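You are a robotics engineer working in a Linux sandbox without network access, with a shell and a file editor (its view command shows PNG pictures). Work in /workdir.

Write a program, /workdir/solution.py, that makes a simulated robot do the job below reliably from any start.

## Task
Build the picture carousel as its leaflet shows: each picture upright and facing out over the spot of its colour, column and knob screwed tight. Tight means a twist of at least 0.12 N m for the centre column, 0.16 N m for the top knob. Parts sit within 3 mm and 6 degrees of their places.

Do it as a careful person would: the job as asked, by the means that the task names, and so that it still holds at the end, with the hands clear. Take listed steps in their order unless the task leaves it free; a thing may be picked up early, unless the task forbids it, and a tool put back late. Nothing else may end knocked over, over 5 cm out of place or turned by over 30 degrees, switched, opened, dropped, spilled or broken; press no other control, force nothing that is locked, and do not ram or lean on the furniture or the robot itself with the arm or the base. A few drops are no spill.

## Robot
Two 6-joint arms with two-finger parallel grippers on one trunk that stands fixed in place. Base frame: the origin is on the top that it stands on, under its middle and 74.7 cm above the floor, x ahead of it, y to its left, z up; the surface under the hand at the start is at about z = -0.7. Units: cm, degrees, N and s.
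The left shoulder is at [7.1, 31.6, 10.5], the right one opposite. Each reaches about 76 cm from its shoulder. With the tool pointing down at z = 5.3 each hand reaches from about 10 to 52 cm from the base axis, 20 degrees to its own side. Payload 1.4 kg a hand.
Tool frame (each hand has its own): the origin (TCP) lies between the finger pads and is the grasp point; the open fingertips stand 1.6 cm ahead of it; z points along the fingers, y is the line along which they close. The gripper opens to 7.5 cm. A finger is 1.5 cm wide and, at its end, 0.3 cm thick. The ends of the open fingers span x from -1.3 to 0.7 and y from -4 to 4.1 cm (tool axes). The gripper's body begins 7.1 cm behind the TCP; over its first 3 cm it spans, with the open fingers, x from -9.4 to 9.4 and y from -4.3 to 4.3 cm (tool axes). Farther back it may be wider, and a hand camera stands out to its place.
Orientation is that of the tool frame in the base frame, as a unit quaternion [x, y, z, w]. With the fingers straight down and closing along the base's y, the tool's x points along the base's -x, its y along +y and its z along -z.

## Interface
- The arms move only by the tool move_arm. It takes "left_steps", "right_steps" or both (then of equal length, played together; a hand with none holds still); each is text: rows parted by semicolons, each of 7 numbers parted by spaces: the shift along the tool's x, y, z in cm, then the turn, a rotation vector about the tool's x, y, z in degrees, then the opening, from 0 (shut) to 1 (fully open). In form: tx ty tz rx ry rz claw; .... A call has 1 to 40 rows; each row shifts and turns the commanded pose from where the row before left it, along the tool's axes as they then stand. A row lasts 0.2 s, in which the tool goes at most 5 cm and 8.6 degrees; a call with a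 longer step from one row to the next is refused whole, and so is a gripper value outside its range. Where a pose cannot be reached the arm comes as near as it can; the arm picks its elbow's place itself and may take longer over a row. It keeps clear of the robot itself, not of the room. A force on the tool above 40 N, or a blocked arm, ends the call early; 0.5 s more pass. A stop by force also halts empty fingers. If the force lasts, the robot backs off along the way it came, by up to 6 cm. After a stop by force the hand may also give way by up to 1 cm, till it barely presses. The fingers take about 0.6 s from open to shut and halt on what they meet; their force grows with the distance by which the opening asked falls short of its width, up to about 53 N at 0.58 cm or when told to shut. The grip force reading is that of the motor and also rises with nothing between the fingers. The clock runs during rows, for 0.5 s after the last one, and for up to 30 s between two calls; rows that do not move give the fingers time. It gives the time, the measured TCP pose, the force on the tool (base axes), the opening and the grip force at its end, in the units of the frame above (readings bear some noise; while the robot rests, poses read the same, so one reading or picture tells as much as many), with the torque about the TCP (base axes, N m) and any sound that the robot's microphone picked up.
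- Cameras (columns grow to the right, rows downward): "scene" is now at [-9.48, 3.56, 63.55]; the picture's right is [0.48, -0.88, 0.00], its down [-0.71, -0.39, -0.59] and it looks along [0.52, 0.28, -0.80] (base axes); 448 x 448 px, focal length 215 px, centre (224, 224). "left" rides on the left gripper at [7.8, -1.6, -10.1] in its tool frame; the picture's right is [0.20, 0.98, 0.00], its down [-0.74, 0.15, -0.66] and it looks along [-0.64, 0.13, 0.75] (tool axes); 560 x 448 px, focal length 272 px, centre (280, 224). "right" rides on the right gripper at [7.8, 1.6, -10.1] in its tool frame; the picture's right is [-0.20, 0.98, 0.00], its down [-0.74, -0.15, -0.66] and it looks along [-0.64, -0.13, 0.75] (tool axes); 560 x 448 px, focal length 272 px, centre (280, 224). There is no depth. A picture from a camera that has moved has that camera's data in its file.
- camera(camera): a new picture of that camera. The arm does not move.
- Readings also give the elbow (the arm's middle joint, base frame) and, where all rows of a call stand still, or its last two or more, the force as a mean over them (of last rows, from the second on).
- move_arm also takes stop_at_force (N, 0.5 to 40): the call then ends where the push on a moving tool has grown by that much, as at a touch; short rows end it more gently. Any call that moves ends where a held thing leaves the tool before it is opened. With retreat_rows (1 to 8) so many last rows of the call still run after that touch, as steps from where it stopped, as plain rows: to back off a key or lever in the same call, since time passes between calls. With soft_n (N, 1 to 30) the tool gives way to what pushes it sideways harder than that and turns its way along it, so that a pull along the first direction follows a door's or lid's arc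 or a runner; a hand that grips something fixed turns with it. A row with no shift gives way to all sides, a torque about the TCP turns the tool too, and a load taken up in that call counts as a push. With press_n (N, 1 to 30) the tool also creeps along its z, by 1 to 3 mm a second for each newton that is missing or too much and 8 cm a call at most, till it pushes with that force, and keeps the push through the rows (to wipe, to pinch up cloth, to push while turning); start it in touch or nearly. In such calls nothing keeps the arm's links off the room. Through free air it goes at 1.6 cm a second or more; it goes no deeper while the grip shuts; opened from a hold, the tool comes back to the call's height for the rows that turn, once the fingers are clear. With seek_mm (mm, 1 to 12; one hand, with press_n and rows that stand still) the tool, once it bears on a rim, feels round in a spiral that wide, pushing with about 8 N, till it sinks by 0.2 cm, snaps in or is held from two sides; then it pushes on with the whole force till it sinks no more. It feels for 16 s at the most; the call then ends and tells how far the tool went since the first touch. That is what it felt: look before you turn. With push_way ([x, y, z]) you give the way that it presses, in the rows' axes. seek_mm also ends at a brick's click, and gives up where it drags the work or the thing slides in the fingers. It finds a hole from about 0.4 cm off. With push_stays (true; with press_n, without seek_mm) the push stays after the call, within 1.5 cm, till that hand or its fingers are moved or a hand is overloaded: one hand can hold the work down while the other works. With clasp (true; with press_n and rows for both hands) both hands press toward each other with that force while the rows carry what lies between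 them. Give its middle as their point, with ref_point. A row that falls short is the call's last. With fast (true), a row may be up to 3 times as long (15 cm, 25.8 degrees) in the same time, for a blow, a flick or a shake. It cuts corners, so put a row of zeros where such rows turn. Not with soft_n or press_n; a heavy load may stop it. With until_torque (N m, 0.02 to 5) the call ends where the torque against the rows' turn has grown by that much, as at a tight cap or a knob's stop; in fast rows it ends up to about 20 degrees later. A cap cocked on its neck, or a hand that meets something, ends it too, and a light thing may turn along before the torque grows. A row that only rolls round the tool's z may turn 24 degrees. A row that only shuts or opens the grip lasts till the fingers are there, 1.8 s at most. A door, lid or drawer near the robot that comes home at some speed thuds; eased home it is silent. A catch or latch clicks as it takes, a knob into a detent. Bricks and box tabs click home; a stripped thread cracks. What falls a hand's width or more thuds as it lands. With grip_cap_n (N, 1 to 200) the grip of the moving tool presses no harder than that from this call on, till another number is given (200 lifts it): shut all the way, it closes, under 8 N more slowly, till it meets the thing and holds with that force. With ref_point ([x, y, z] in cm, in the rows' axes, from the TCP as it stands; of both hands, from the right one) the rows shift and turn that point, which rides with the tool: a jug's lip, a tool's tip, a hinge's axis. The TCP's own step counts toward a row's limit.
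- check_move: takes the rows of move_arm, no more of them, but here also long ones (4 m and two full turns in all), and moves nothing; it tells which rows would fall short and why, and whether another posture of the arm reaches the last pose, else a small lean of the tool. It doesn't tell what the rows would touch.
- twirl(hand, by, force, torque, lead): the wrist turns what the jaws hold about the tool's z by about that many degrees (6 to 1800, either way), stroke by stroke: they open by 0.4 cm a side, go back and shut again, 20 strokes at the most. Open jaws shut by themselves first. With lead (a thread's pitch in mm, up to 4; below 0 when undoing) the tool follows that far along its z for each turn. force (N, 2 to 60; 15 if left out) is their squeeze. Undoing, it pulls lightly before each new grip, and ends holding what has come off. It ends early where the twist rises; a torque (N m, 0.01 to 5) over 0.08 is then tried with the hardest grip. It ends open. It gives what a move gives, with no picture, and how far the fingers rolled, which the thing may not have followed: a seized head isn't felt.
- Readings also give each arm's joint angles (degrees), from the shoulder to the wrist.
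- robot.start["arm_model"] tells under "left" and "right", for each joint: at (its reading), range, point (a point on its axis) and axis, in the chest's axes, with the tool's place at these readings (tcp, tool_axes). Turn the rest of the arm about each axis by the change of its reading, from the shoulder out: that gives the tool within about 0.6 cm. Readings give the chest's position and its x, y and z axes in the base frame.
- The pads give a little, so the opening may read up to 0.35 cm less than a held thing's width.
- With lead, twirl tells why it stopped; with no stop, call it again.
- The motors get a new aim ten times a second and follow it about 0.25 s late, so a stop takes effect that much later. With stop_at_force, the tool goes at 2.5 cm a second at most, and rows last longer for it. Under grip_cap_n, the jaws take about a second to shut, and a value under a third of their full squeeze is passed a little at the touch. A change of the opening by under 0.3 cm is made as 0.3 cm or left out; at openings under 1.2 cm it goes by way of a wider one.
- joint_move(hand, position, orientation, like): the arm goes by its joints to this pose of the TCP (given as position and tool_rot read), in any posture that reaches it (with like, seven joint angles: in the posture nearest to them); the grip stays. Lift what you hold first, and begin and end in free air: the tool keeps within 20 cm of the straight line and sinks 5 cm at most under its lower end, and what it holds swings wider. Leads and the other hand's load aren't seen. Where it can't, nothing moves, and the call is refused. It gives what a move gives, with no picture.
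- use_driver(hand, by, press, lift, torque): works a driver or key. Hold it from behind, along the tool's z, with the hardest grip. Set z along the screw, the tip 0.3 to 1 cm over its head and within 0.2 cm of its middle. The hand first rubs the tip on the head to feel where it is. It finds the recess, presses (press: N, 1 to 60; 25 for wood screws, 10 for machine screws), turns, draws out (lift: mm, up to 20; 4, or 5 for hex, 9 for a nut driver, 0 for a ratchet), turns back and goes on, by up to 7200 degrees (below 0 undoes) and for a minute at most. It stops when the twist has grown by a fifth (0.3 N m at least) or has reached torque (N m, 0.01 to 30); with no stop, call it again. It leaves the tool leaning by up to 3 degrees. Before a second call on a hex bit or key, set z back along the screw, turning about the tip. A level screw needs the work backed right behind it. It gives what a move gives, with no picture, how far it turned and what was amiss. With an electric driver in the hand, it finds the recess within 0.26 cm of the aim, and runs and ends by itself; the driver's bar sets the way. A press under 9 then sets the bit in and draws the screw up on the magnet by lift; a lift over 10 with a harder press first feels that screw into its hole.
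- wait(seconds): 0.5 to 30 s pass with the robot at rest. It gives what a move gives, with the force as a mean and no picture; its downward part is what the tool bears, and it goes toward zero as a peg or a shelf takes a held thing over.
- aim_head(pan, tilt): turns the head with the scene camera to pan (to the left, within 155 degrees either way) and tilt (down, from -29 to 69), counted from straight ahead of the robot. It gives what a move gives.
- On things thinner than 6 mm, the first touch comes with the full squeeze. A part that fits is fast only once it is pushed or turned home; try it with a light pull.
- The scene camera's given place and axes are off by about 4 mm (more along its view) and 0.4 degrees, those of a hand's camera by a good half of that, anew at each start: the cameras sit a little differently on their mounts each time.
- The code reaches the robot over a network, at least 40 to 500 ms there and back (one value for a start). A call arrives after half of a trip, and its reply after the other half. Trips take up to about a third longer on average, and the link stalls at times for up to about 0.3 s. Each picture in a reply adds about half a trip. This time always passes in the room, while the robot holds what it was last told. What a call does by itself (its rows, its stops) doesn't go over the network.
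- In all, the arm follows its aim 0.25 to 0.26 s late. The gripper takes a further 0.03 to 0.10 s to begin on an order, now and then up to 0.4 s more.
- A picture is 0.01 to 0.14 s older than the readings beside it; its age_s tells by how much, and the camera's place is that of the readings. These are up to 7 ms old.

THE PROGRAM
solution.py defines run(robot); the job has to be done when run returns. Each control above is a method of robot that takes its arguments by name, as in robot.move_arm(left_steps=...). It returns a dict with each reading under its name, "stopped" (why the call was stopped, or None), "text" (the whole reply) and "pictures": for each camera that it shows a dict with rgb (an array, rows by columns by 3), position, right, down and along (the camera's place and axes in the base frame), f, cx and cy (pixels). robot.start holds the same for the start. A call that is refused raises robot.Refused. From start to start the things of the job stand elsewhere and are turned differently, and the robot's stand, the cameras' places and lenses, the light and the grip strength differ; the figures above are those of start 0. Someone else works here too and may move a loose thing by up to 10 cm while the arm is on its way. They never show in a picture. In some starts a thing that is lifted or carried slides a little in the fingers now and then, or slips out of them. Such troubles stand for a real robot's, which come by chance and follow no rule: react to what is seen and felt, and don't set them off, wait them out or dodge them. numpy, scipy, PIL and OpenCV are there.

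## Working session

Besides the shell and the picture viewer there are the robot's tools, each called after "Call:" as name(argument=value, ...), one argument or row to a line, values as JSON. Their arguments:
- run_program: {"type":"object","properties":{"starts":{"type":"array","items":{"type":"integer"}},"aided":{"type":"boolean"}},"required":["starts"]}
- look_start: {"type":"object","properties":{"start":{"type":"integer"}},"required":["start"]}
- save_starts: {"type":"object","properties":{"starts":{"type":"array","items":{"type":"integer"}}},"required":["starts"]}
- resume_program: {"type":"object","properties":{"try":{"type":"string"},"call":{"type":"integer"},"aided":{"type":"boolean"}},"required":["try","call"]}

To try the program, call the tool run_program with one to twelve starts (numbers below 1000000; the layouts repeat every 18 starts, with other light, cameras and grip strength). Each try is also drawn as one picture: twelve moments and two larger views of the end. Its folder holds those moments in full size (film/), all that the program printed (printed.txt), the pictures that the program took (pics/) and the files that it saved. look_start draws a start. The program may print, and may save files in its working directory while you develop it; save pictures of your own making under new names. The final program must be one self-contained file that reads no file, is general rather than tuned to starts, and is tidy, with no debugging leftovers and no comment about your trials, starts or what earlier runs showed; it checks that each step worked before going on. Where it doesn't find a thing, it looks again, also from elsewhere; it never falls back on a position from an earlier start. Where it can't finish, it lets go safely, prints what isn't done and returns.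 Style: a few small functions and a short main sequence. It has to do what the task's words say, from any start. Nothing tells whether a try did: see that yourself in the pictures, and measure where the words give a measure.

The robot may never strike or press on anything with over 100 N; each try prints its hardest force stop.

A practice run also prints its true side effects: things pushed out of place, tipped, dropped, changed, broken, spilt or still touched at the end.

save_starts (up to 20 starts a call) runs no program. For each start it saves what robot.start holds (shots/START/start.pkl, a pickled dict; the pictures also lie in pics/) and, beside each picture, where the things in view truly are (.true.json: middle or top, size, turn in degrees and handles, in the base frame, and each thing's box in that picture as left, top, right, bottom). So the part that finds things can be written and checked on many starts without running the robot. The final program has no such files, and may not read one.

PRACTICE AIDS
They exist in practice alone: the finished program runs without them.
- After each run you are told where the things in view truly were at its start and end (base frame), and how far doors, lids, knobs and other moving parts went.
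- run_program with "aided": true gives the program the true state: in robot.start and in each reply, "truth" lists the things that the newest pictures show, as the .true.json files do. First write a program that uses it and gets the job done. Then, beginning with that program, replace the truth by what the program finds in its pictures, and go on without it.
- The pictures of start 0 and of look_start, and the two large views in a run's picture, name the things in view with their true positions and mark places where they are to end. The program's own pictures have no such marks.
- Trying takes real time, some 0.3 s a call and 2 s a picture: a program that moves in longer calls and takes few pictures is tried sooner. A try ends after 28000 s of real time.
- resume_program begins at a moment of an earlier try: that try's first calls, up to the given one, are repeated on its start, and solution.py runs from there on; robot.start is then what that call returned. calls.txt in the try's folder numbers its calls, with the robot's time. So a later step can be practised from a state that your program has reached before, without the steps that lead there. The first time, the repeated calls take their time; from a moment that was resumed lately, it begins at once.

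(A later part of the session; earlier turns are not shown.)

```bash
cd /workdir; wc -l src/*.py; cat src/h_job.py
```

```text
  129 src/a_math.py
   59 src/b_shape.py
   36 src/c_parts.py
  244 src/d_see.py
  171 src/e_arm.py
  309 src/f_cell.py
  277 src/g_hand.py
  459 src/h_job.py
 1684 total


# ---------------------------------------------------------------- trying again

def write_off(arm):
    """Notes that the held part has left the fingers: it fell back where it was taken from, or lies under the hand."""
    part, arm.held = arm.held, None
    parent, local, q = part.origin
    if norm((arm.pose() - arm.pose(q))[:2, 3]) < 1:
        part.put(parent, local, standing(0.3, 3))
    else:
        part.put(None, level(part.pose(), 0), standing(2, part.shape.period / 4))
    return part


def withdraw(arm):
    """Draws the hand straight up. Gives the part that it has lost, if any."""
    lost = write_off(arm) if arm.held and not is_gripped(arm, arm.held) else None
    if not arm.held:
        arm.open(max(arm.opening, min(arm.gap + 1.7, FULL_GAP)))
    arm.move(straight(arm, shift(0, 0, np.clip(24 - arm.pose()[2, 3], 0.1, 11))), 0.3)
    if not arm.in_step:
        arm.get_in_step()
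    return lost


def put_back(bench, arm):
    """Lays the held part back where it was taken from."""
    part, (parent, local, q) = arm.held, arm.held.origin
    bench.travel(arm, lifted(arm, q, 4))
    arm.move([q], 0.2)
    part.put(parent, local, standing(0.4, 0))
    let_go(arm, part)


def recover(bench, missing):
    """Draws the hands back, and looks where everything is now."""
    for arm in bench.arms:
        missing = withdraw(arm) or missing
    for arm in sorted(bench.arms, key=lambda arm: bool(arm.held)):
        if arm.held and not arm.held.shape.period:  # the small round parts turn easily in the fingers
            put_back(bench, arm)
        bench.park(arm)
    view = bench.overview()
    for part in bench.looks:
        if not part.parent and part is not bench.column:
            track(view, part)
    if missing in bench.looks:
        if not locate(bench, missing) and missing.pose()[2, 3] < 1:
            find(bench, missing)
    elif missing and not missing.shape.period:
        parent, local = missing.parent, missing.local
        if not seek(bench, missing):
            missing.put(parent, local, standing(1, 0))


def confirm(bench, part):
    if not locate(bench, part):
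        raise Missing(part)


def persist(action, bench, *arguments):
    """Does the action; where it meets trouble, recovers and tries again."""
    for _ in range(4):
        try:
            return action(bench, *arguments)
        except Trouble as trouble:
            print(f"Trying again, since {trouble}.")
            with suppress(Trouble):
                recover(bench, trouble.part)
    return action(bench, *arguments)


# ---------------------------------------------------------------- joining parts

# For each part: how deep it goes into its seat, how far it is first dipped in, the height above which it
# is taken to rest on the rim, how exactly it has to be turned, the push that seats it, and how often it
# is offered by sight alone before it is felt in.
Fit = namedtuple("Fit", "depth lead rim turn push patience")
FITS = {"glide": Fit(0.8, 0.3, -0.05, 20, 0, 0), "turntable": Fit(0.65, 0.65, -0.32, 20, 6, 0),
        "column": Fit(0.4, 0.4, 0.15, 20, 4, 0), "post": Fit(1.0, 1.0, -0.1, 2, 8, 1),
        "picture": Fit(8.7, 1.3, -0.75, 1.3, 3, 6), "roof": Fit(3.45, 1.3, -0.65, 2, 8, 1),
        "collar": Fit(1.5, 1.2, -0.25, 20, 2, 2), "knob": Fit(0.1, 0.7, -0.35, 20, 0, 2)}
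ANY_TURN = rot("z", np.arange(0, 360, 15))


def choose(bench, part, seats, depth):
    """Settles on arm, grasp and seat, and gets the other arm out of the way."""
    choice = plan(bench, part, seats, depth)
    if not choice:
        raise Trouble(f"the {part.name} is out of reach")
    bench.park(bench.other(choice[1]))
    return choice[1:]


def fetch(bench, part, base, seats):
    """Takes the part and carries it over the handiest of the seats. Gives the arm and that seat."""
    depth = FITS[part.name].depth
    arm, grasp, number = choose(bench, part, base.pose() @ seats, depth)
    if not arm.held:
        rise = depth + 1 if part.parent is base else 2
        reach(bench, arm, part, grasp)
        hold(arm, part)
        arm.move(straight(arm, shift(0, 0, rise)), 0.4)
        track(bench.look(arm), part)
    for aside in (4, 0) if part in (bench.turntable, bench.roof) else (0,):  # a plate hides what lies right under it
        pose = base.pose() @ shift(0, 0, depth) @ seats[number] @ inv(part.pose()) @ arm.pose()
        bench.travel(arm, lifted(arm, arm.solve(pose @ rot("y", -aside) @ shift(-aside)), 3))
        watch(bench, arm, base)
    return arm, seats[number]


def seen_height(view, part, base, seat):
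    """The part's height over its seat as the picture shows it, even while the base is lifted or tipped."""
    covariance = base.belief.covariance.copy()
    base.loosen([0.2, 0.2, 0.3, 3, 3, 2])
    measurement, base.belief.covariance = view.match(base)[1], covariance
    return height_over(part, base.pose() @ to_pose(measurement[0] if measurement else np.zeros(6)) @ seat)


def is_fast(bench, arm, base):
    """Pulls lightly at the held part. Tells whether the base comes along."""
    arm.send([arm.q] * 2)
    q, seat = arm.q, inv(base.pose()) @ arm.held.pose()
    for lift in np.arange(0.6, 3, 0.2):
        arm.send([lifted(arm, q, lift)] * 2)
        if height_over(arm.held, base.pose() @ seat) > 0.42:
            break
    fast = seen_height(bench.look(arm), arm.held, base, seat) < 0.18
    arm.move([q], 0.2)
    return fast


def catches(bench, arm, height):
    """Presses and turns the held part on its stud. Tells whether the thread has caught."""
    press(arm, 4)
    way = arc(bench, arm, height)[1]
    stroke(arm, way, 6)
    bench.turntable.loosen(sliding(0.1, 15))
    track(bench.look(arm), bench.turntable)
    if is_fast(bench, arm, bench.turntable):
        return True
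    arm.move(way[::-2])
    return False


def has_entered(bench, arm, base, mouth):
    """Tells whether the held part is in. A post may have tipped the turntable instead, and the collar itself."""
    part, depth = arm.held, FITS[arm.held.name].lead / 2
    if part is bench.knob:
        return catches(bench, arm, mouth[2, 3])
    sunk = height_over(part, base.pose() @ mouth) < -depth
    if sunk and part.shape in (POST, COLLAR):
        check_hold(view := bench.look(arm), arm)
        return seen_height(view, part, base, mouth) < -depth
    return sunk


def enter(bench, arm, base, mouth):
    """Feels the held part into the mouth of its seat."""
    part, fit = arm.held, FITS[arm.held.name]
    if part is bench.column:  # it sinks in so little that the height of its stud has to be felt first
        dip(arm, offer(bench, arm, base, shift(0.65) @ mouth, [0.2, 0.2, 1, 2, 2, fit.turn]), 1.0)
        if height_over(part, base.pose() @ mouth) < -0.85:
            raise Missing(base)
        touch(part, base, mouth)
        arm.move([lifted(arm, arm.q, 1.5)], 0.3)
    for attempt in range(7):
        dip(arm, offer(bench, arm, base, mouth, [0.12, 0.12, 1, 2, 2, fit.turn]), fit.lead)
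        if part.shape is GLIDE and attempt == 2:  # the fingertips may be in its way; it can be taken anew from here
            return
        if height_over(part, base.pose() @ mouth) > fit.rim:
            touch(part, base, mouth)
        if attempt >= fit.patience:
            feel(arm, base.pose() @ mouth, fit.lead / 2)
        if has_entered(bench, arm, base, mouth):
            return
        arm.move([lifted(arm, arm.q, 1.5)], 0.3)
        arm.grip.loosen([0.08, 0, 0.12, 0, 1, 0])
    raise Trouble(f"the {part.name} does not go in")


def set_in(bench, arm, base, seat):
    """Enters the held part into its seat and pushes it home."""
    part, fit = arm.held, FITS[arm.held.name]
    enter(bench, arm, base, shift(0, 0, fit.depth) @ seat)
    if fit.depth > 1:
        arm.move(straight(arm, base.pose() @ seat @ inv(part.pose())), 0.2)
    for force in fit.push * np.array([1, 1.4, 1.8]) if fit.push else []:
        press(arm, force)
        if height_over(part, base.pose() @ seat) < 0.2:
            return
    if fit.push and height_over(part, base.pose() @ seat) > 0.5:
        raise Trouble(f"the {part.name} does not go home")


def mount(bench, part, base, seats):
    """Brings the part into a seat, lets it go and checks that it sits there."""
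    arm, seat = fetch(bench, part, base, seats)
    set_in(bench, arm, base, seat)
    part.put(base, seat, standing(0.03, 0.5))
    let_go(arm, part)
    view = bench.look(arm)
    track(view, base)
    part.loosen([0.05, 0.05, 0.8, 1, 1, 1])
    if not view.fit(part, part.shape.least):
        raise Missing(part)
    if height_over(part, base.pose() @ seat) > 0.5:
        raise Trouble(f"the {part.name} stands too high")


def post_tops(bench, view, seat, lean):
    """Measures how the loose posts beside a picture's seat lean. Gives the places of their tops, seen from the seat."""
    tops = []
    for post in sorted(bench.posts, key=lambda post: norm((post.local - seat)[:3, 3]))[:2]:
        upright = level(post.local, 0.75)
        post.put(bench.turntable, upright, [0, 0, 0, lean, lean, 0.3])
        view.fit(post, 0.33)
        tops.append(tuple(apply(inv(seat) @ post.local, 9.7 * UP)[0, :2]))
        post.put(bench.turntable, upright, np.zeros(6))
    return np.array(sorted(tops))


def slide_down(bench, arm, seat, aside):
    """Slides the held picture down its grooves. Tells whether it has come all the way."""
    def lean_of_mouth(view):
        one, other = post_tops(bench, view, seat, 2.5)[:, 1]
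        return shift(aside, (one + other) / 2) @ rot("z", np.degrees((other - one) / SOCKETS[0, 0]))

    table, picture, fit = bench.turntable, arm.held, FITS["picture"]
    mouth = shift(0, 0, fit.depth) @ seat
    dip(arm, offer(bench, arm, table, mouth, [0.17, 0.08, 1, 2, 2, fit.turn], lean_of_mouth), fit.lead)
    if height_over(picture, table.pose() @ mouth) > fit.rim:
        return False
    arm.move(straight(arm, table.pose() @ shift(0, 0, 4) @ seat @ inv(picture.pose())), 0.2)
    track(bench.look(arm), table)
    arm.move(straight(arm, table.pose() @ seat @ inv(picture.pose())), 0.2)
    press(arm, fit.push)
    return height_over(picture, table.pose() @ seat) < 0.6


def slot(bench, picture, seat):
    """Brings the picture into its seat between two posts. An edge that has missed its groove spreads them."""
    table = bench.turntable
    arm, _ = fetch(bench, picture, table, seat[None])
    for aside in (0, 0, 0, 0.35, -0.35, 0):
        if slide_down(bench, arm, seat, aside):
            break
        arm.move(straight(arm, shift(0, 0, FITS["picture"].depth + 1.3 - height_over(picture, table.pose() @ seat))), 0.25)
    else:
        raise Trouble("the picture does not go in")
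    picture.put(table, seat, standing(0.03, 0.5))
    let_go(arm, picture)
    track(view := bench.look(arm), table)
    if np.ptp(post_tops(bench, view, seat, 4)[:, 0]) > SOCKETS[0, 0] + 0.7:
        picture.loosen([0.1, 0.3, 0.6, 2, 2, 4])
        raise Trouble("the picture is wedged")


def on_axis(part, table, height):
    """The seat at this height on the turntable's axis, turned as the part is now."""
    return shift(0, 0, height) @ rot("z", yaw_of(inv(table.pose()) @ part.pose()))


def arc(bench, arm, height):
    """Joint angles that turn the held part clockwise at this height, in steps of 7.5 degrees as far as the arm can.

    Gives the whole arc and its rest from here on.
    """
    pose, grasp = bench.turntable.pose() @ on_axis(arm.held, bench.turntable, height), inv(arm.held.pose()) @ arm.pose()
    q = arm.solve(pose @ rot("z", np.arange(180, -181, -7.5)) @ grasp)
    free = np.isfinite(effort(q)) & (bench.clearance(arm, q - SHOULDER, gap_for(arm.held)) > 0.1)
    first, last = 24 - np.argmin([*free[23::-1], False]), 24 + np.argmin([*free[25:], False])
    return q[first + (last - first) % (int(arm.held.shape.period / 7.5) or 1):last + 1], q[24:last + 1]


def stroke(arm, way, force):
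    """Turns the held part along the way with a growing push. Gives the twist against the turn at its end."""
    centre, forces = arm.held.pose()[:3, 3], np.interp(np.arange(len(way)) - len(way), [-9, -5], [min(10, force), force])
    goals = [q + arm.strain(q, centre, -push * UP) for q, push in zip(way, forces)]
    arm.move(goals[:-5:2] + goals[-5:], 2)
    return arm.reply[arm.name + "_torque"][2]


def tighten(arm, way, tight):
    """Turns the held part till it is tight. The push on it brakes the turntable, which slips before the thread can strip."""
    part, twists, rise, force = arm.held, [], 0, 150 * tight + 8
    while len(twists) < 3 or rise < 1.4 * tight:
        if len(way) < 4 or len(twists) * len(way) * 7.5 > 3600:
            raise Trouble(f"the {part.name} does not get tight")
        arm.send([arm.q] * 2)
        arm.open(gap_for(part) + 0.4)
        arm.move(way[::-3], 3)
        grip(arm, part)
        twists.append(stroke(arm, way, force))
        rise = twists[-1] - min(np.median(twists[:4]), 0.11)
        if rise > 0.08 and arm.reply[arm.name + "_contact_force"][2] < 31:
            force += 3
    arm.send([arm.q] * 2)


def screw(bench, part, start, home, tight):
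    """Sets the part on its stud, unless it is there already, and screws it tight."""
    table = bench.turntable
    if part.parent is table:
        arm, grasp, _ = choose(bench, part, part.pose()[None], 0)
        reach(bench, arm, part, grasp)
        hold(arm, part)
    else:
        arm, seat = fetch(bench, part, table, shift(0, 0, start) @ ANY_TURN)
        set_in(bench, arm, table, seat)
    try:
        whole, rest = arc(bench, arm, home)
        stroke(arm, rest, 3)
        tighten(arm, whole, tight)
    finally:
        table.loosen(sliding(0.1, 18))
        track(bench.look(arm), table)
        part.put(table, on_axis(part, table, home), standing(0.02, 2))
        let_go(arm, part)


def turn_table(bench, heading):
    """Turns the turntable by its column to this heading."""
    column, table = bench.column, bench.turntable
    for count in range(int(abs(wrap(heading - yaw_of(table.pose()))) / 100) + 1, 0, -1):
        turns = rot("z", np.linspace(0, wrap(heading - yaw_of(table.pose())) / count, 15))
        arm, grasp, _ = choose(bench, column, column.pose() @ turns[-1:], 0)
        reach(bench, arm, column, grasp)
        arm.move([q + arm.strain(q, column.pose()[:3, 3], -3 * UP) for q in arm.solve(column.pose() @ turns @ grasp)])
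        table.local = table.local @ turns[-1]
        table.loosen(sliding(0.1, 4))
        let_go(arm, column)
        track(bench.look(arm), table)


def tell_colours(bench, part, patches):
    """For each colour, the number of the patch on the part that has it."""
    hues = np.full(len(patches), np.nan)
    for view in inspect(bench, part):
        if track(view, part):
            hues = np.where(np.isnan(hues), [view.hue(apply(part.pose(), patch)) for patch in patches], hues)
            misfit = np.nan_to_num(wrap(np.subtract.outer(list(COLOURS.values()), hues))) ** 2
            rows, numbers = linear_sum_assignment(misfit)
            if not np.isnan(hues).any() and misfit[rows, numbers].max() < 50 ** 2:
                return dict(zip(COLOURS, numbers))
    raise Missing(part)


# ---------------------------------------------------------------- the leaflet's steps

def get_ready(bench):
    persist(survey, bench)
    for arm in bench.arms:
        persist(calibrate, bench, arm)


def fit_glides(bench):
    persist(confirm, bench, bench.foot)
    for glide, pocket in zip(bench.glides, POCKETS):
        persist(mount, bench, glide, bench.foot, shift(*pocket, 1.2) @ ANY_TURN)


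def fit_turntable(bench):
    persist(mount, bench, bench.turntable, bench.foot, shift(0, 0, 2.3) @ ANY_TURN)
    bench.turntable.put(None, level(bench.turntable.pose(), 2.3), standing(0.1, 1))
    bench.glide_heading = yaw_of(bench.foot.pose())
    bench.foot.put(bench.turntable, shift(0, 0, -2.3), standing(0.03, 0))


def fit_column(bench):
    persist(confirm, bench, bench.column)
    persist(screw, bench, bench.column, 4.1, 3.5, 0.12)


def fit_posts(bench):
    def distance(pose):
        return norm((pose - bench.arms[0].base.pose())[:2, 3])

    heading = yaw_of(bench.turntable.pose())
    turn = wrap(bench.glide_heading + 30 - heading, 60)  # a push on a socket right beyond a glide could lever the plate off its pin
    if abs(turn) > 6:
        persist(turn_table, bench, heading + turn)
    sockets = [rot("z", 60 * k) @ shift(SOCKETS[0, 0], 0, 0.75) for k in range(6)]
    sockets.sort(key=lambda socket: -distance(bench.turntable.pose() @ socket))
    for post, socket in zip(sorted(bench.posts, key=lambda post: distance(post.pose())), sockets):
        persist(mount, bench, post, bench.turntable, socket @ rot("z", np.arange(0, 360, 120)))


def fit_pictures(bench):
    table, border = bench.turntable, np.array([(x, -0.15, 8.35) for x in np.linspace(-2.4, 2.4, 9)])
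    spots = persist(tell_colours, bench, table, [at_height(ring(5, 0.2, 0, spot), 1.75) for spot in SPOTS])
    pictures = persist(tell_colours, bench, bench.picture_rack, [apply(picture.local, border) for picture in bench.pictures])
    for colour in COLOURS:
        picture = bench.pictures[pictures[colour]]
        seat = rot("z", 120 + 60 * spots[colour]) @ shift(0, -5.72, 1.75)
        costs = {turn: choice[0] + 0.6 * (turn != 0) + abs(turn) / 400 for turn in range(-165, 181, 15)
                 if (choice := plan_turned(bench, picture, seat, turn))}
        turn = min(costs, key=costs.get, default=0)
        if turn:
            persist(turn_table, bench, yaw_of(table.pose()) + turn)
        persist(slot, bench, picture, seat)


def plan_turned(bench, picture, seat, turn):
    table, pose = bench.turntable, bench.turntable.local
    table.local = pose @ rot("z", turn)
    choice = plan(bench, picture, table.pose() @ seat[None], FITS["picture"].depth)
    table.local = pose
    return choice


def fit_roof(bench):
    persist(mount, bench, bench.roof, bench.turntable, shift(0, 0, 10.5) @ rot("z", np.arange(0, 360, 60)))


def fit_collar(bench):
    persist(mount, bench, bench.collar, bench.turntable, shift(0, 0, 12.45) @ ANY_TURN)


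def fit_knob(bench):
    persist(screw, bench, bench.knob, 13.85, 13.25, 0.16)


def put_down(bench, arm):
    """Sets the held part down on the nearest free patch of the table."""
    part, base = arm.held, arm.base.pose()
    grasp, bottom = inv(part.pose()) @ arm.pose(), inv(base) @ level(part.pose(), 0.2)
    turn, out = np.reshape(np.meshgrid(sorted(range(-90, 91, 10), key=abs), range(-20, 11, 5), indexing="ij"), (2, -1))
    poses = base @ rot("z", turn) @ shift(*np.outer(unit(bottom[:3, 3]), out)) @ bottom
    q = arm.solve(poses @ grasp)
    free = np.isfinite(effort(q)) & (bench.clearance(arm, q - 3 * SHOULDER, 4, loaded=True) > 0.5)
    free &= (poses[:, 0, 3] > 12) & bench.has_room(bench.foot, poses[:, :3, 3])
    for goal in q[free]:
        if bench.route(arm, lifted(arm, goal, 4)):
            bench.travel(arm, lifted(arm, goal, 4))
            arm.move([goal], 0.2)
            break
    let_go(arm, part)
    part.put(None, level(part.pose(), 0), standing(1, 5))


def run(robot):
    bench = Bench(robot)
    steps = {"survey": get_ready, "glides": fit_glides, "turntable": fit_turntable, "column": fit_column, "posts": fit_posts,
             "pictures": fit_pictures, "roof": fit_roof, "collar": fit_collar, "knob": fit_knob}
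    try:
        for name, step in list(steps.items()):
            step(bench)
            del steps[name]
        print("The carousel is built.")
    except Trouble as trouble:
        print(f"Giving up, since {trouble}. Not done: {', '.join(steps)}.")
    for arm in bench.arms:
        with suppress(Trouble):
            withdraw(arm)
            if arm.held:
                put_down(bench, arm)
            bench.park(arm)
```

```bash
cd /workdir; cat src/g_hand.py
```

```text
# ---------------------------------------------------------------- taking and placing

# For each part: its width in the fingers, the height of the fingertips on it, the length of finger that
# touches it, and the directions from which it can be taken.
GRIPS = {"glide": (1.4, 0.45, 0.65, range(0, 360, 15)), "turntable": (2.8, 1.75, 1.4, range(0, 360, 15)),
         "column": (2.2, 4.7, 2.0, range(0, 360, 45)), "post": (1.9, 7.6, 2.0, range(0, 360, 60)),
         "picture": (0.3, 6.4, 2.2, (90, 270)), "roof": (2.7, 0.8, 1.0, range(30, 360, 60)),
         "collar": (2.1, 0.05, 0.7, range(0, 360, 15)), "knob": (2.6, 0.4, 1.4, range(0, 360, 15))}
SUBSETS = np.array([joints for joints in np.ndindex(2, 1, 2, 2, 2, 2)][1:], bool)


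def pad_of(part):
    """The point between the fingers, in the tool's frame, that holds this part."""
    length = GRIPS[part.name][2]
    return np.array([0.45 - 0.33 * length, 0, 1.55 - length / 2])


def grasp_of(part, direction, pitch):
    """The pose of the tool on the part, with the fingers closing along this direction."""
    _, tips, length, _ = GRIPS[part.name]
    height = tips + length / 2 * np.cos(np.radians(pitch)) + 0.4 * abs(np.sin(np.radians(pitch)))
    return shift(0, 0, height) @ rot("z", direction - 90) @ rot("y", 180 - pitch) @ shift(*-pad_of(part))


def gap_for(part):
    return GRIPS[part.name][0] + 1.7


def overlap(part):
    """How far the fingers reach down over the part."""
    return part.shape.edges[:, 0, 2].max() - GRIPS[part.name][1]


def crowding(bench, arm, q, part):
    """A cost for bringing the hand down to these joint angles so close to other things that it may brush them."""
    way = lifted(arm, q, [0.9 * (GRIPS[part.name][1] < 2), 3, 6])
    gaps = gap_for(part), 0.7 * GRIPS[part.name][0]
    lack = 0.15 - min(bench.clearance(arm, way, gap, part.family() + [bench.other(arm)]).min() for gap in gaps)
    return 0 if lack < 0 else 5 + 20 * lack if lack < 0.9 else np.inf


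def plan(bench, part, seats, depth):
    """The cheapest way to bring the part into one of the seats: cost, arm, grasp and the seat's number."""
    direction, pitch = np.reshape(np.meshgrid(GRIPS[part.name][3], np.arange(-30, 70, 2.5 if part.shape is PICTURE else 5)), (2, -1))
    grasps, plans, holders = grasp_of(part, direction, pitch), [], [arm for arm in bench.arms if arm.held is part]
    if holders:
        grasps, pitch = inv(part.pose()) @ holders[0].pose()[None], 0
    starts, ends = part.pose() @ grasps, seats[:, None] @ grasps
    for arm in holders or bench.arms:
        take, give, above = arm.solve(starts), arm.solve(ends), arm.solve(shift(0, 0, max(depth, min(overlap(part), 3))) @ ends)
        cost = effort(take) + np.maximum(effort(give), effort(above)) + ((pitch - 8) / 25) ** 2
        if part.shape is PICTURE:  # the arm is most exact across its own plane
            cost += (give[..., 5] / 18) ** 2
        cost += 4 * blindness(bench, arm, shift(0, 0, 2) @ starts, apply(part.pose(), at_height(ring(4, 1), GRIPS[part.name][1])), [part])
        for row, seat in zip(cost, shift(0, 0, depth + 0.1) @ seats):
            row += 3 * blindness(bench, arm, shift(0, 0, 1) @ seat @ grasps, apply(seat, at_height(ring(4, 1), 0)), [part])
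        checked_take, checked_give = np.zeros(len(grasps), bool), np.zeros(cost.shape, bool)
        while np.isfinite(cost.min()):
            seat, grasp = np.unravel_index(cost.argmin(), cost.shape)
            if not checked_take[grasp]:
                cost[:, grasp] += crowding(bench, arm, take[grasp], part)
                checked_take[grasp] = True
            elif not checked_give[seat, grasp]:
                alike = norm(give - give[seat, grasp], axis=-1) < 1
                cost[alike] += crowding(bench, arm, give[seat, grasp], part)
                checked_give |= alike
            else:
                plans.append((cost[seat, grasp], arm, grasps[grasp], seat))
                break
    return min(plans, key=lambda option: option[0], default=None)


def landing(arm, target, point, tolerance):
    """Where the shoulder alone would set a point of the tool down, compared with its place at the target.

    Gives the joint angles there, the miss in units of the tolerance, and the best changes of the other joints.
    The tolerance is given along the pads, across them and upward.
    """
    q, wanted = arm.q.copy(), apply(target, point)[0]
    for _ in range(4):
        place = apply(arm.pose(q), point)[0]
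        ways = arm.joint_twists(q, place)
        q[1] += (wanted[2] - place[2]) / ways[2, 1]
    scale = adjoint(rot("z", 90 - yaw_of(target @ rot("z", 90)))) / np.c_[tolerance]
    miss = scale @ np.r_[wanted - place, to_twist(target @ inv(arm.pose(q)))[3:]]
    ways = scale @ (ways - np.outer(ways[:, 1], ways[2] / ways[2, 1]))
    steps = np.linalg.pinv(ways * SUBSETS[:, None]) @ miss * SUBSETS
    risk = ((miss - steps @ ways.T) ** 2).sum(1) + 0.15 * SUBSETS @ (norm(ways, axis=0) * SCATTER) ** 2
    risk += 10 * (((miss - steps @ ways.T) ** 2).sum(1) > 0.7)
    return q, norm(miss), steps[risk.argmin()]


def line_up(arm, sight, height, tolerance):
    """Hovers so that lowering the shoulder alone hits the target. `sight` looks and gives target and point."""
    for attempt in range(6):
        target, point = sight()
        for trims in range(5):
            q, miss, steps = landing(arm, target, point, tolerance)
            above = apply(arm.pose(arm.q + steps), point)[0, 2] - apply(target, point)[0, 2]
            high = abs(above - height - 0.2) > 0.6
            if miss < (0.8 if trims else 1 + 0.2 * attempt) and not high:
                break
            arm.trim(lifted(arm, arm.q + steps, (height - above) * high), (steps != 0) | (SHOULDER * high > 0))
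        if trims == 0:
            return q
    raise Trouble("the " + arm.name + " hand could not be lined up")


def is_gripped(arm, part):
    return arm.gap > 0.1 and abs(arm.gap - GRIPS[part.name][0]) < 0.3


def grip(arm, part):
    """Shuts the fingers on the part and checks that it is between them."""
    arm.open(0)
    if not is_gripped(arm, part):
        raise Missing(part)


def track(view, part):
    """Fits a part where it should be; if it fits clearly better nearby, it has been pushed or has slid there."""
    held = part.parent and not isinstance(part.parent, Part)
    if held and part.shape is PICTURE:
        frame, upsets = part.parent, [([0, 0, 0, 0.1, 0, 0.1], 0, 0)]
    elif held:
        frame, margin = part.parent, 0.3 if part.shape is GLIDE else 0.04 if part.shape.period else 0.1
        upsets = [([0.02, 0, 0.02, 0.1, 0.3, 0.1], 0, 1), ([0.3, 0, 0.6, 0.5, 6, 1], margin, 1), ([0.5, 0, 1, 1, 14, 8], margin + 0.08, 0.6)]
    else:
        frame, loose = part, not part.parent or part.parent.shape is TRAY
        upsets = [(sliding(0.05, 1.5), 0, 1), (sliding(0.6 if part.parent else 1.2, 8), 0.12, 0.7),
                  (sliding(4, 8 * bool(part.shape.period)), 0.22, 0.5 * loose)]
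    best, likeliest, covariance = 0.32, upsets[0][0], part.belief.covariance.copy()
    for doubt, margin, enough in upsets:
        frame.loosen(doubt)
        if best < enough and (score := view.match(part)[0] - margin) > best:
            best, likeliest = score, doubt
        part.belief.covariance = covariance.copy()
    frame.loosen(likeliest)
    return view.fit(part, part.shape.least)


def reach(bench, arm, part, grasp):
    """Brings the fingers round the part, steering by the hand's camera, and shuts them."""
    def sight():
        view, before = bench.look(arm), part.local
        if part.parent and not track(view, part.parent) and view.match(part)[0] < 0.6:
            raise Missing(part.parent)
        if not track(view, part):
            raise Missing(part)
        for twin in bench.parts:  # a search may have come upon one of the same kind
            if twin is not part and twin.shape is part.shape and norm((twin.pose() - part.pose())[:3, 3]) < 1:
                twin.local = before
        return part.pose() @ grasp, pad_of(part)

    arm.opening = FULL_GAP * 0.75
    bench.travel(arm, lifted(arm, arm.solve(part.pose() @ grasp), overlap(part) + 3))
    q = line_up(arm, sight, overlap(part) + 1.2, [0.15, 0.15, 1, 2.5, 2.5, 2.5 if len(GRIPS[part.name][3]) < 9 else 10])
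    arm.open(gap_for(part))
    for _ in range(5):
        arm.trim(q, SHOULDER > 0)
        if abs(arm.pose()[2, 3] - arm.pose(q)[2, 3]) < 0.2 * GRIPS[part.name][2]:
            break
    view = bench.look(arm)
    for thing in filter(None, (part.parent, part)):
        view.fit(thing)
    grip(arm, part)


def hold(arm, part):
    """From here on the part rides with the hand, whose fingers have centred and squared it."""
    arm.held, arm.in_step, part.origin = part, False, (part.parent, part.local, arm.q)
    arm.grip.put(arm, shift(*pad_of(part)), [0.02, 0.04, 0.02, 0.7, 0.1, 1.5] if part.shape is PICTURE else [0.06, 0.04, 0.06, 0.7, 2, 1.5])
    pads, directions = inv(part.pose()) @ arm.grip.pose(), np.array(GRIPS[part.name][3])
    closing = yaw_of(pads @ rot("z", 90))
    square = rot("z", (directions[abs(wrap(directions - closing)).argmin()] if len(directions) < 9 else closing) - 90)
    pads = inv(square) @ pads
    pads = square @ shift(pads[0, 3], 0, pads[2, 3]) @ rot("y", np.degrees(np.arctan2(pads[0, 2], pads[2, 2])))
    part.put(arm.grip, inv(pads), np.zeros(6))


def straight(arm, motion):
    """Joint angles along a straight motion of the tool, which leans outward where wrist or elbow near their stops."""
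    twist = to_twist(inv(arm.pose()) @ motion @ arm.pose())
    poses = arm.pose() @ np.array([to_pose(share * twist) for share in np.linspace(0, 1, int(norm(twist[:3]) / 1.5) + 2)[1:]])
    axis = arm.joint_twists(arm.q, np.zeros(3))[3:, 3]
    for _ in range(12):
        q = arm.solve(poses)
        lean = np.maximum(q[:, 3] - HIGHEST[3] - 1, LOWEST[2] - q[:, 2]).clip(0) / 3
        poses[:, :3, :3] = Rotation.from_rotvec(np.outer(-lean, axis), degrees=True).as_matrix() @ poses[:, :3, :3]
    return list(q)


def follow_slide(view, picture):
    """A held picture is seen edge-on, so that only the rounded end of its near edge shows whether it has slid."""
    side, heights = np.sign((inv(picture.pose()) @ view.camera.pose())[0, 3]), np.arange(5, -4, -0.05)
    slide = heights[view.end_of_colour(apply(picture.pose(), np.outer(heights, UP) + [2.8 * side, 0, 0]))] - 0.4
    if -3 < slide < -0.5:
        picture.local = picture.local @ shift(0, 0, slide)


def check_hold(view, arm):
    if not is_gripped(arm, arm.held) or not track(view, arm.held):
        raise Trouble(f"the {arm.held.name} has slipped")
    if arm.held.shape is PICTURE:
        follow_slide(view, arm.held)


def watch(bench, arm, base):
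    """Measures the held part and, unless that hides it, the base."""
    view = bench.look(arm)
    if len(view.visible_edges(base)) > 20 and not track(view, base):
        raise Missing(base)
    check_hold(view, arm)
    return view


def offer(bench, arm, base, mouth, tolerance, amend=lambda view: np.eye(4)):
    """Lines the held part's underside up over this pose on the base. Gives the joint angles at the touch."""
    def sight():
        amendment = amend(watch(bench, arm, base))
        in_hand = inv(arm.pose()) @ arm.held.pose()
        return base.pose() @ mouth @ amendment @ inv(in_hand), in_hand[:3, 3]

    return line_up(arm, sight, 1.0, tolerance)


def height_over(part, pose):
    return (inv(pose) @ part.pose())[2, 3]


def feel(arm, mouth, depth):
    """Drags the held part to and fro across the mouth with a light push, till it sinks in by this depth."""
    part, drag = arm.held, 0.8
    for spot in ring(13, 0.3)[np.arange(0, 49, 7) % 13]:
        height = height_over(part, mouth)
        if height < -depth or norm((mouth - part.pose())[:2, 3]) > 0.8:
            break
        goal = mouth @ shift(*spot, min(height, 0.1) - 0.25)
        way, q = unit((goal - part.pose())[:3, 3] * [1, 1, 0]), arm.solve(goal @ inv(part.pose()) @ arm.pose())
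        aim = q + arm.strain(q, goal[:3, 3], drag * way - 1.3 * UP) + 0.8 * STICTION * np.clip((q - arm.q) / 0.2, -1, 1)
        arm.send(np.linspace(arm.aim, aim, 4)[1:])
        drag = np.clip(drag + 1.3 * (goal - part.pose())[:3, 3] @ way, 0, 2)


def dip(arm, q, depth):
    """Lowers the shoulder alone, bit by bit, to this depth under q or till the held part bears on something."""
    push = arm.strain(q, arm.pose(q)[:3, 3], -1.5 * UP)
    for sink in np.linspace(0, depth, int(depth / 0.45) + 2)[1:]:
        aim, height = np.where(SHOULDER, lifted(arm, q, -sink) + arm.lag + push, arm.steady()), arm.pose()[2, 3]
        arm.send([arm.steady(), aim, aim], 0.1)
        skid = (arm.pose(q) @ inv(arm.pose()) @ arm.held.pose() - arm.held.pose())[:2, 3]
        if arm.pose()[2, 3] > height - 0.12 or norm(skid) > 0.35 + 0.2 * sink:
            return


def touch(part, base, rim):
    """Tells the filter that the held part rests at the height of this pose on the base."""
    base.loosen([0, 0, 0.15, 0, 0, 0])
    part.parent.loosen([0.1, 0, 0.1, 0, 0, 0])
    jacobian = (adjoint(inv(part.pose())) @ (part.jacobian() - base.jacobian()))[2:3]
    spread = jacobian @ part.belief.covariance @ jacobian.T
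    part.belief.update([-height_over(part, base.pose() @ rim)], np.eye(1) / 0.03 ** 2, jacobian, spread)


def press(arm, force, rounds=2):
    """Pushes straight down with this force, while all joints are rocked out of their friction."""
    middle = arm.q + arm.strain(arm.q, arm.pose()[:3, 3], -force * UP)
    signs = np.array([[1, 1, -1, 1, 1, 1], [-1, 1, -1, 1, -1, -1], [-1, -1, 1, -1, -1, 1], [1, -1, 1, -1, 1, -1]] * rounds)
    arm.send([(arm.aim + middle) / 2, middle] + [middle + STICTION * sign for sign in signs] + [middle] * 2)


def let_go(arm, part):
    arm.held, arm.in_step = None, False
    arm.send([arm.q] * 2)
    arm.open(gap_for(part))
    way = straight(arm, shift(0, 0, overlap(part) + 0.5))
    arm.move(way + [lifted(arm, way[-1], 2)], 0.4)
```

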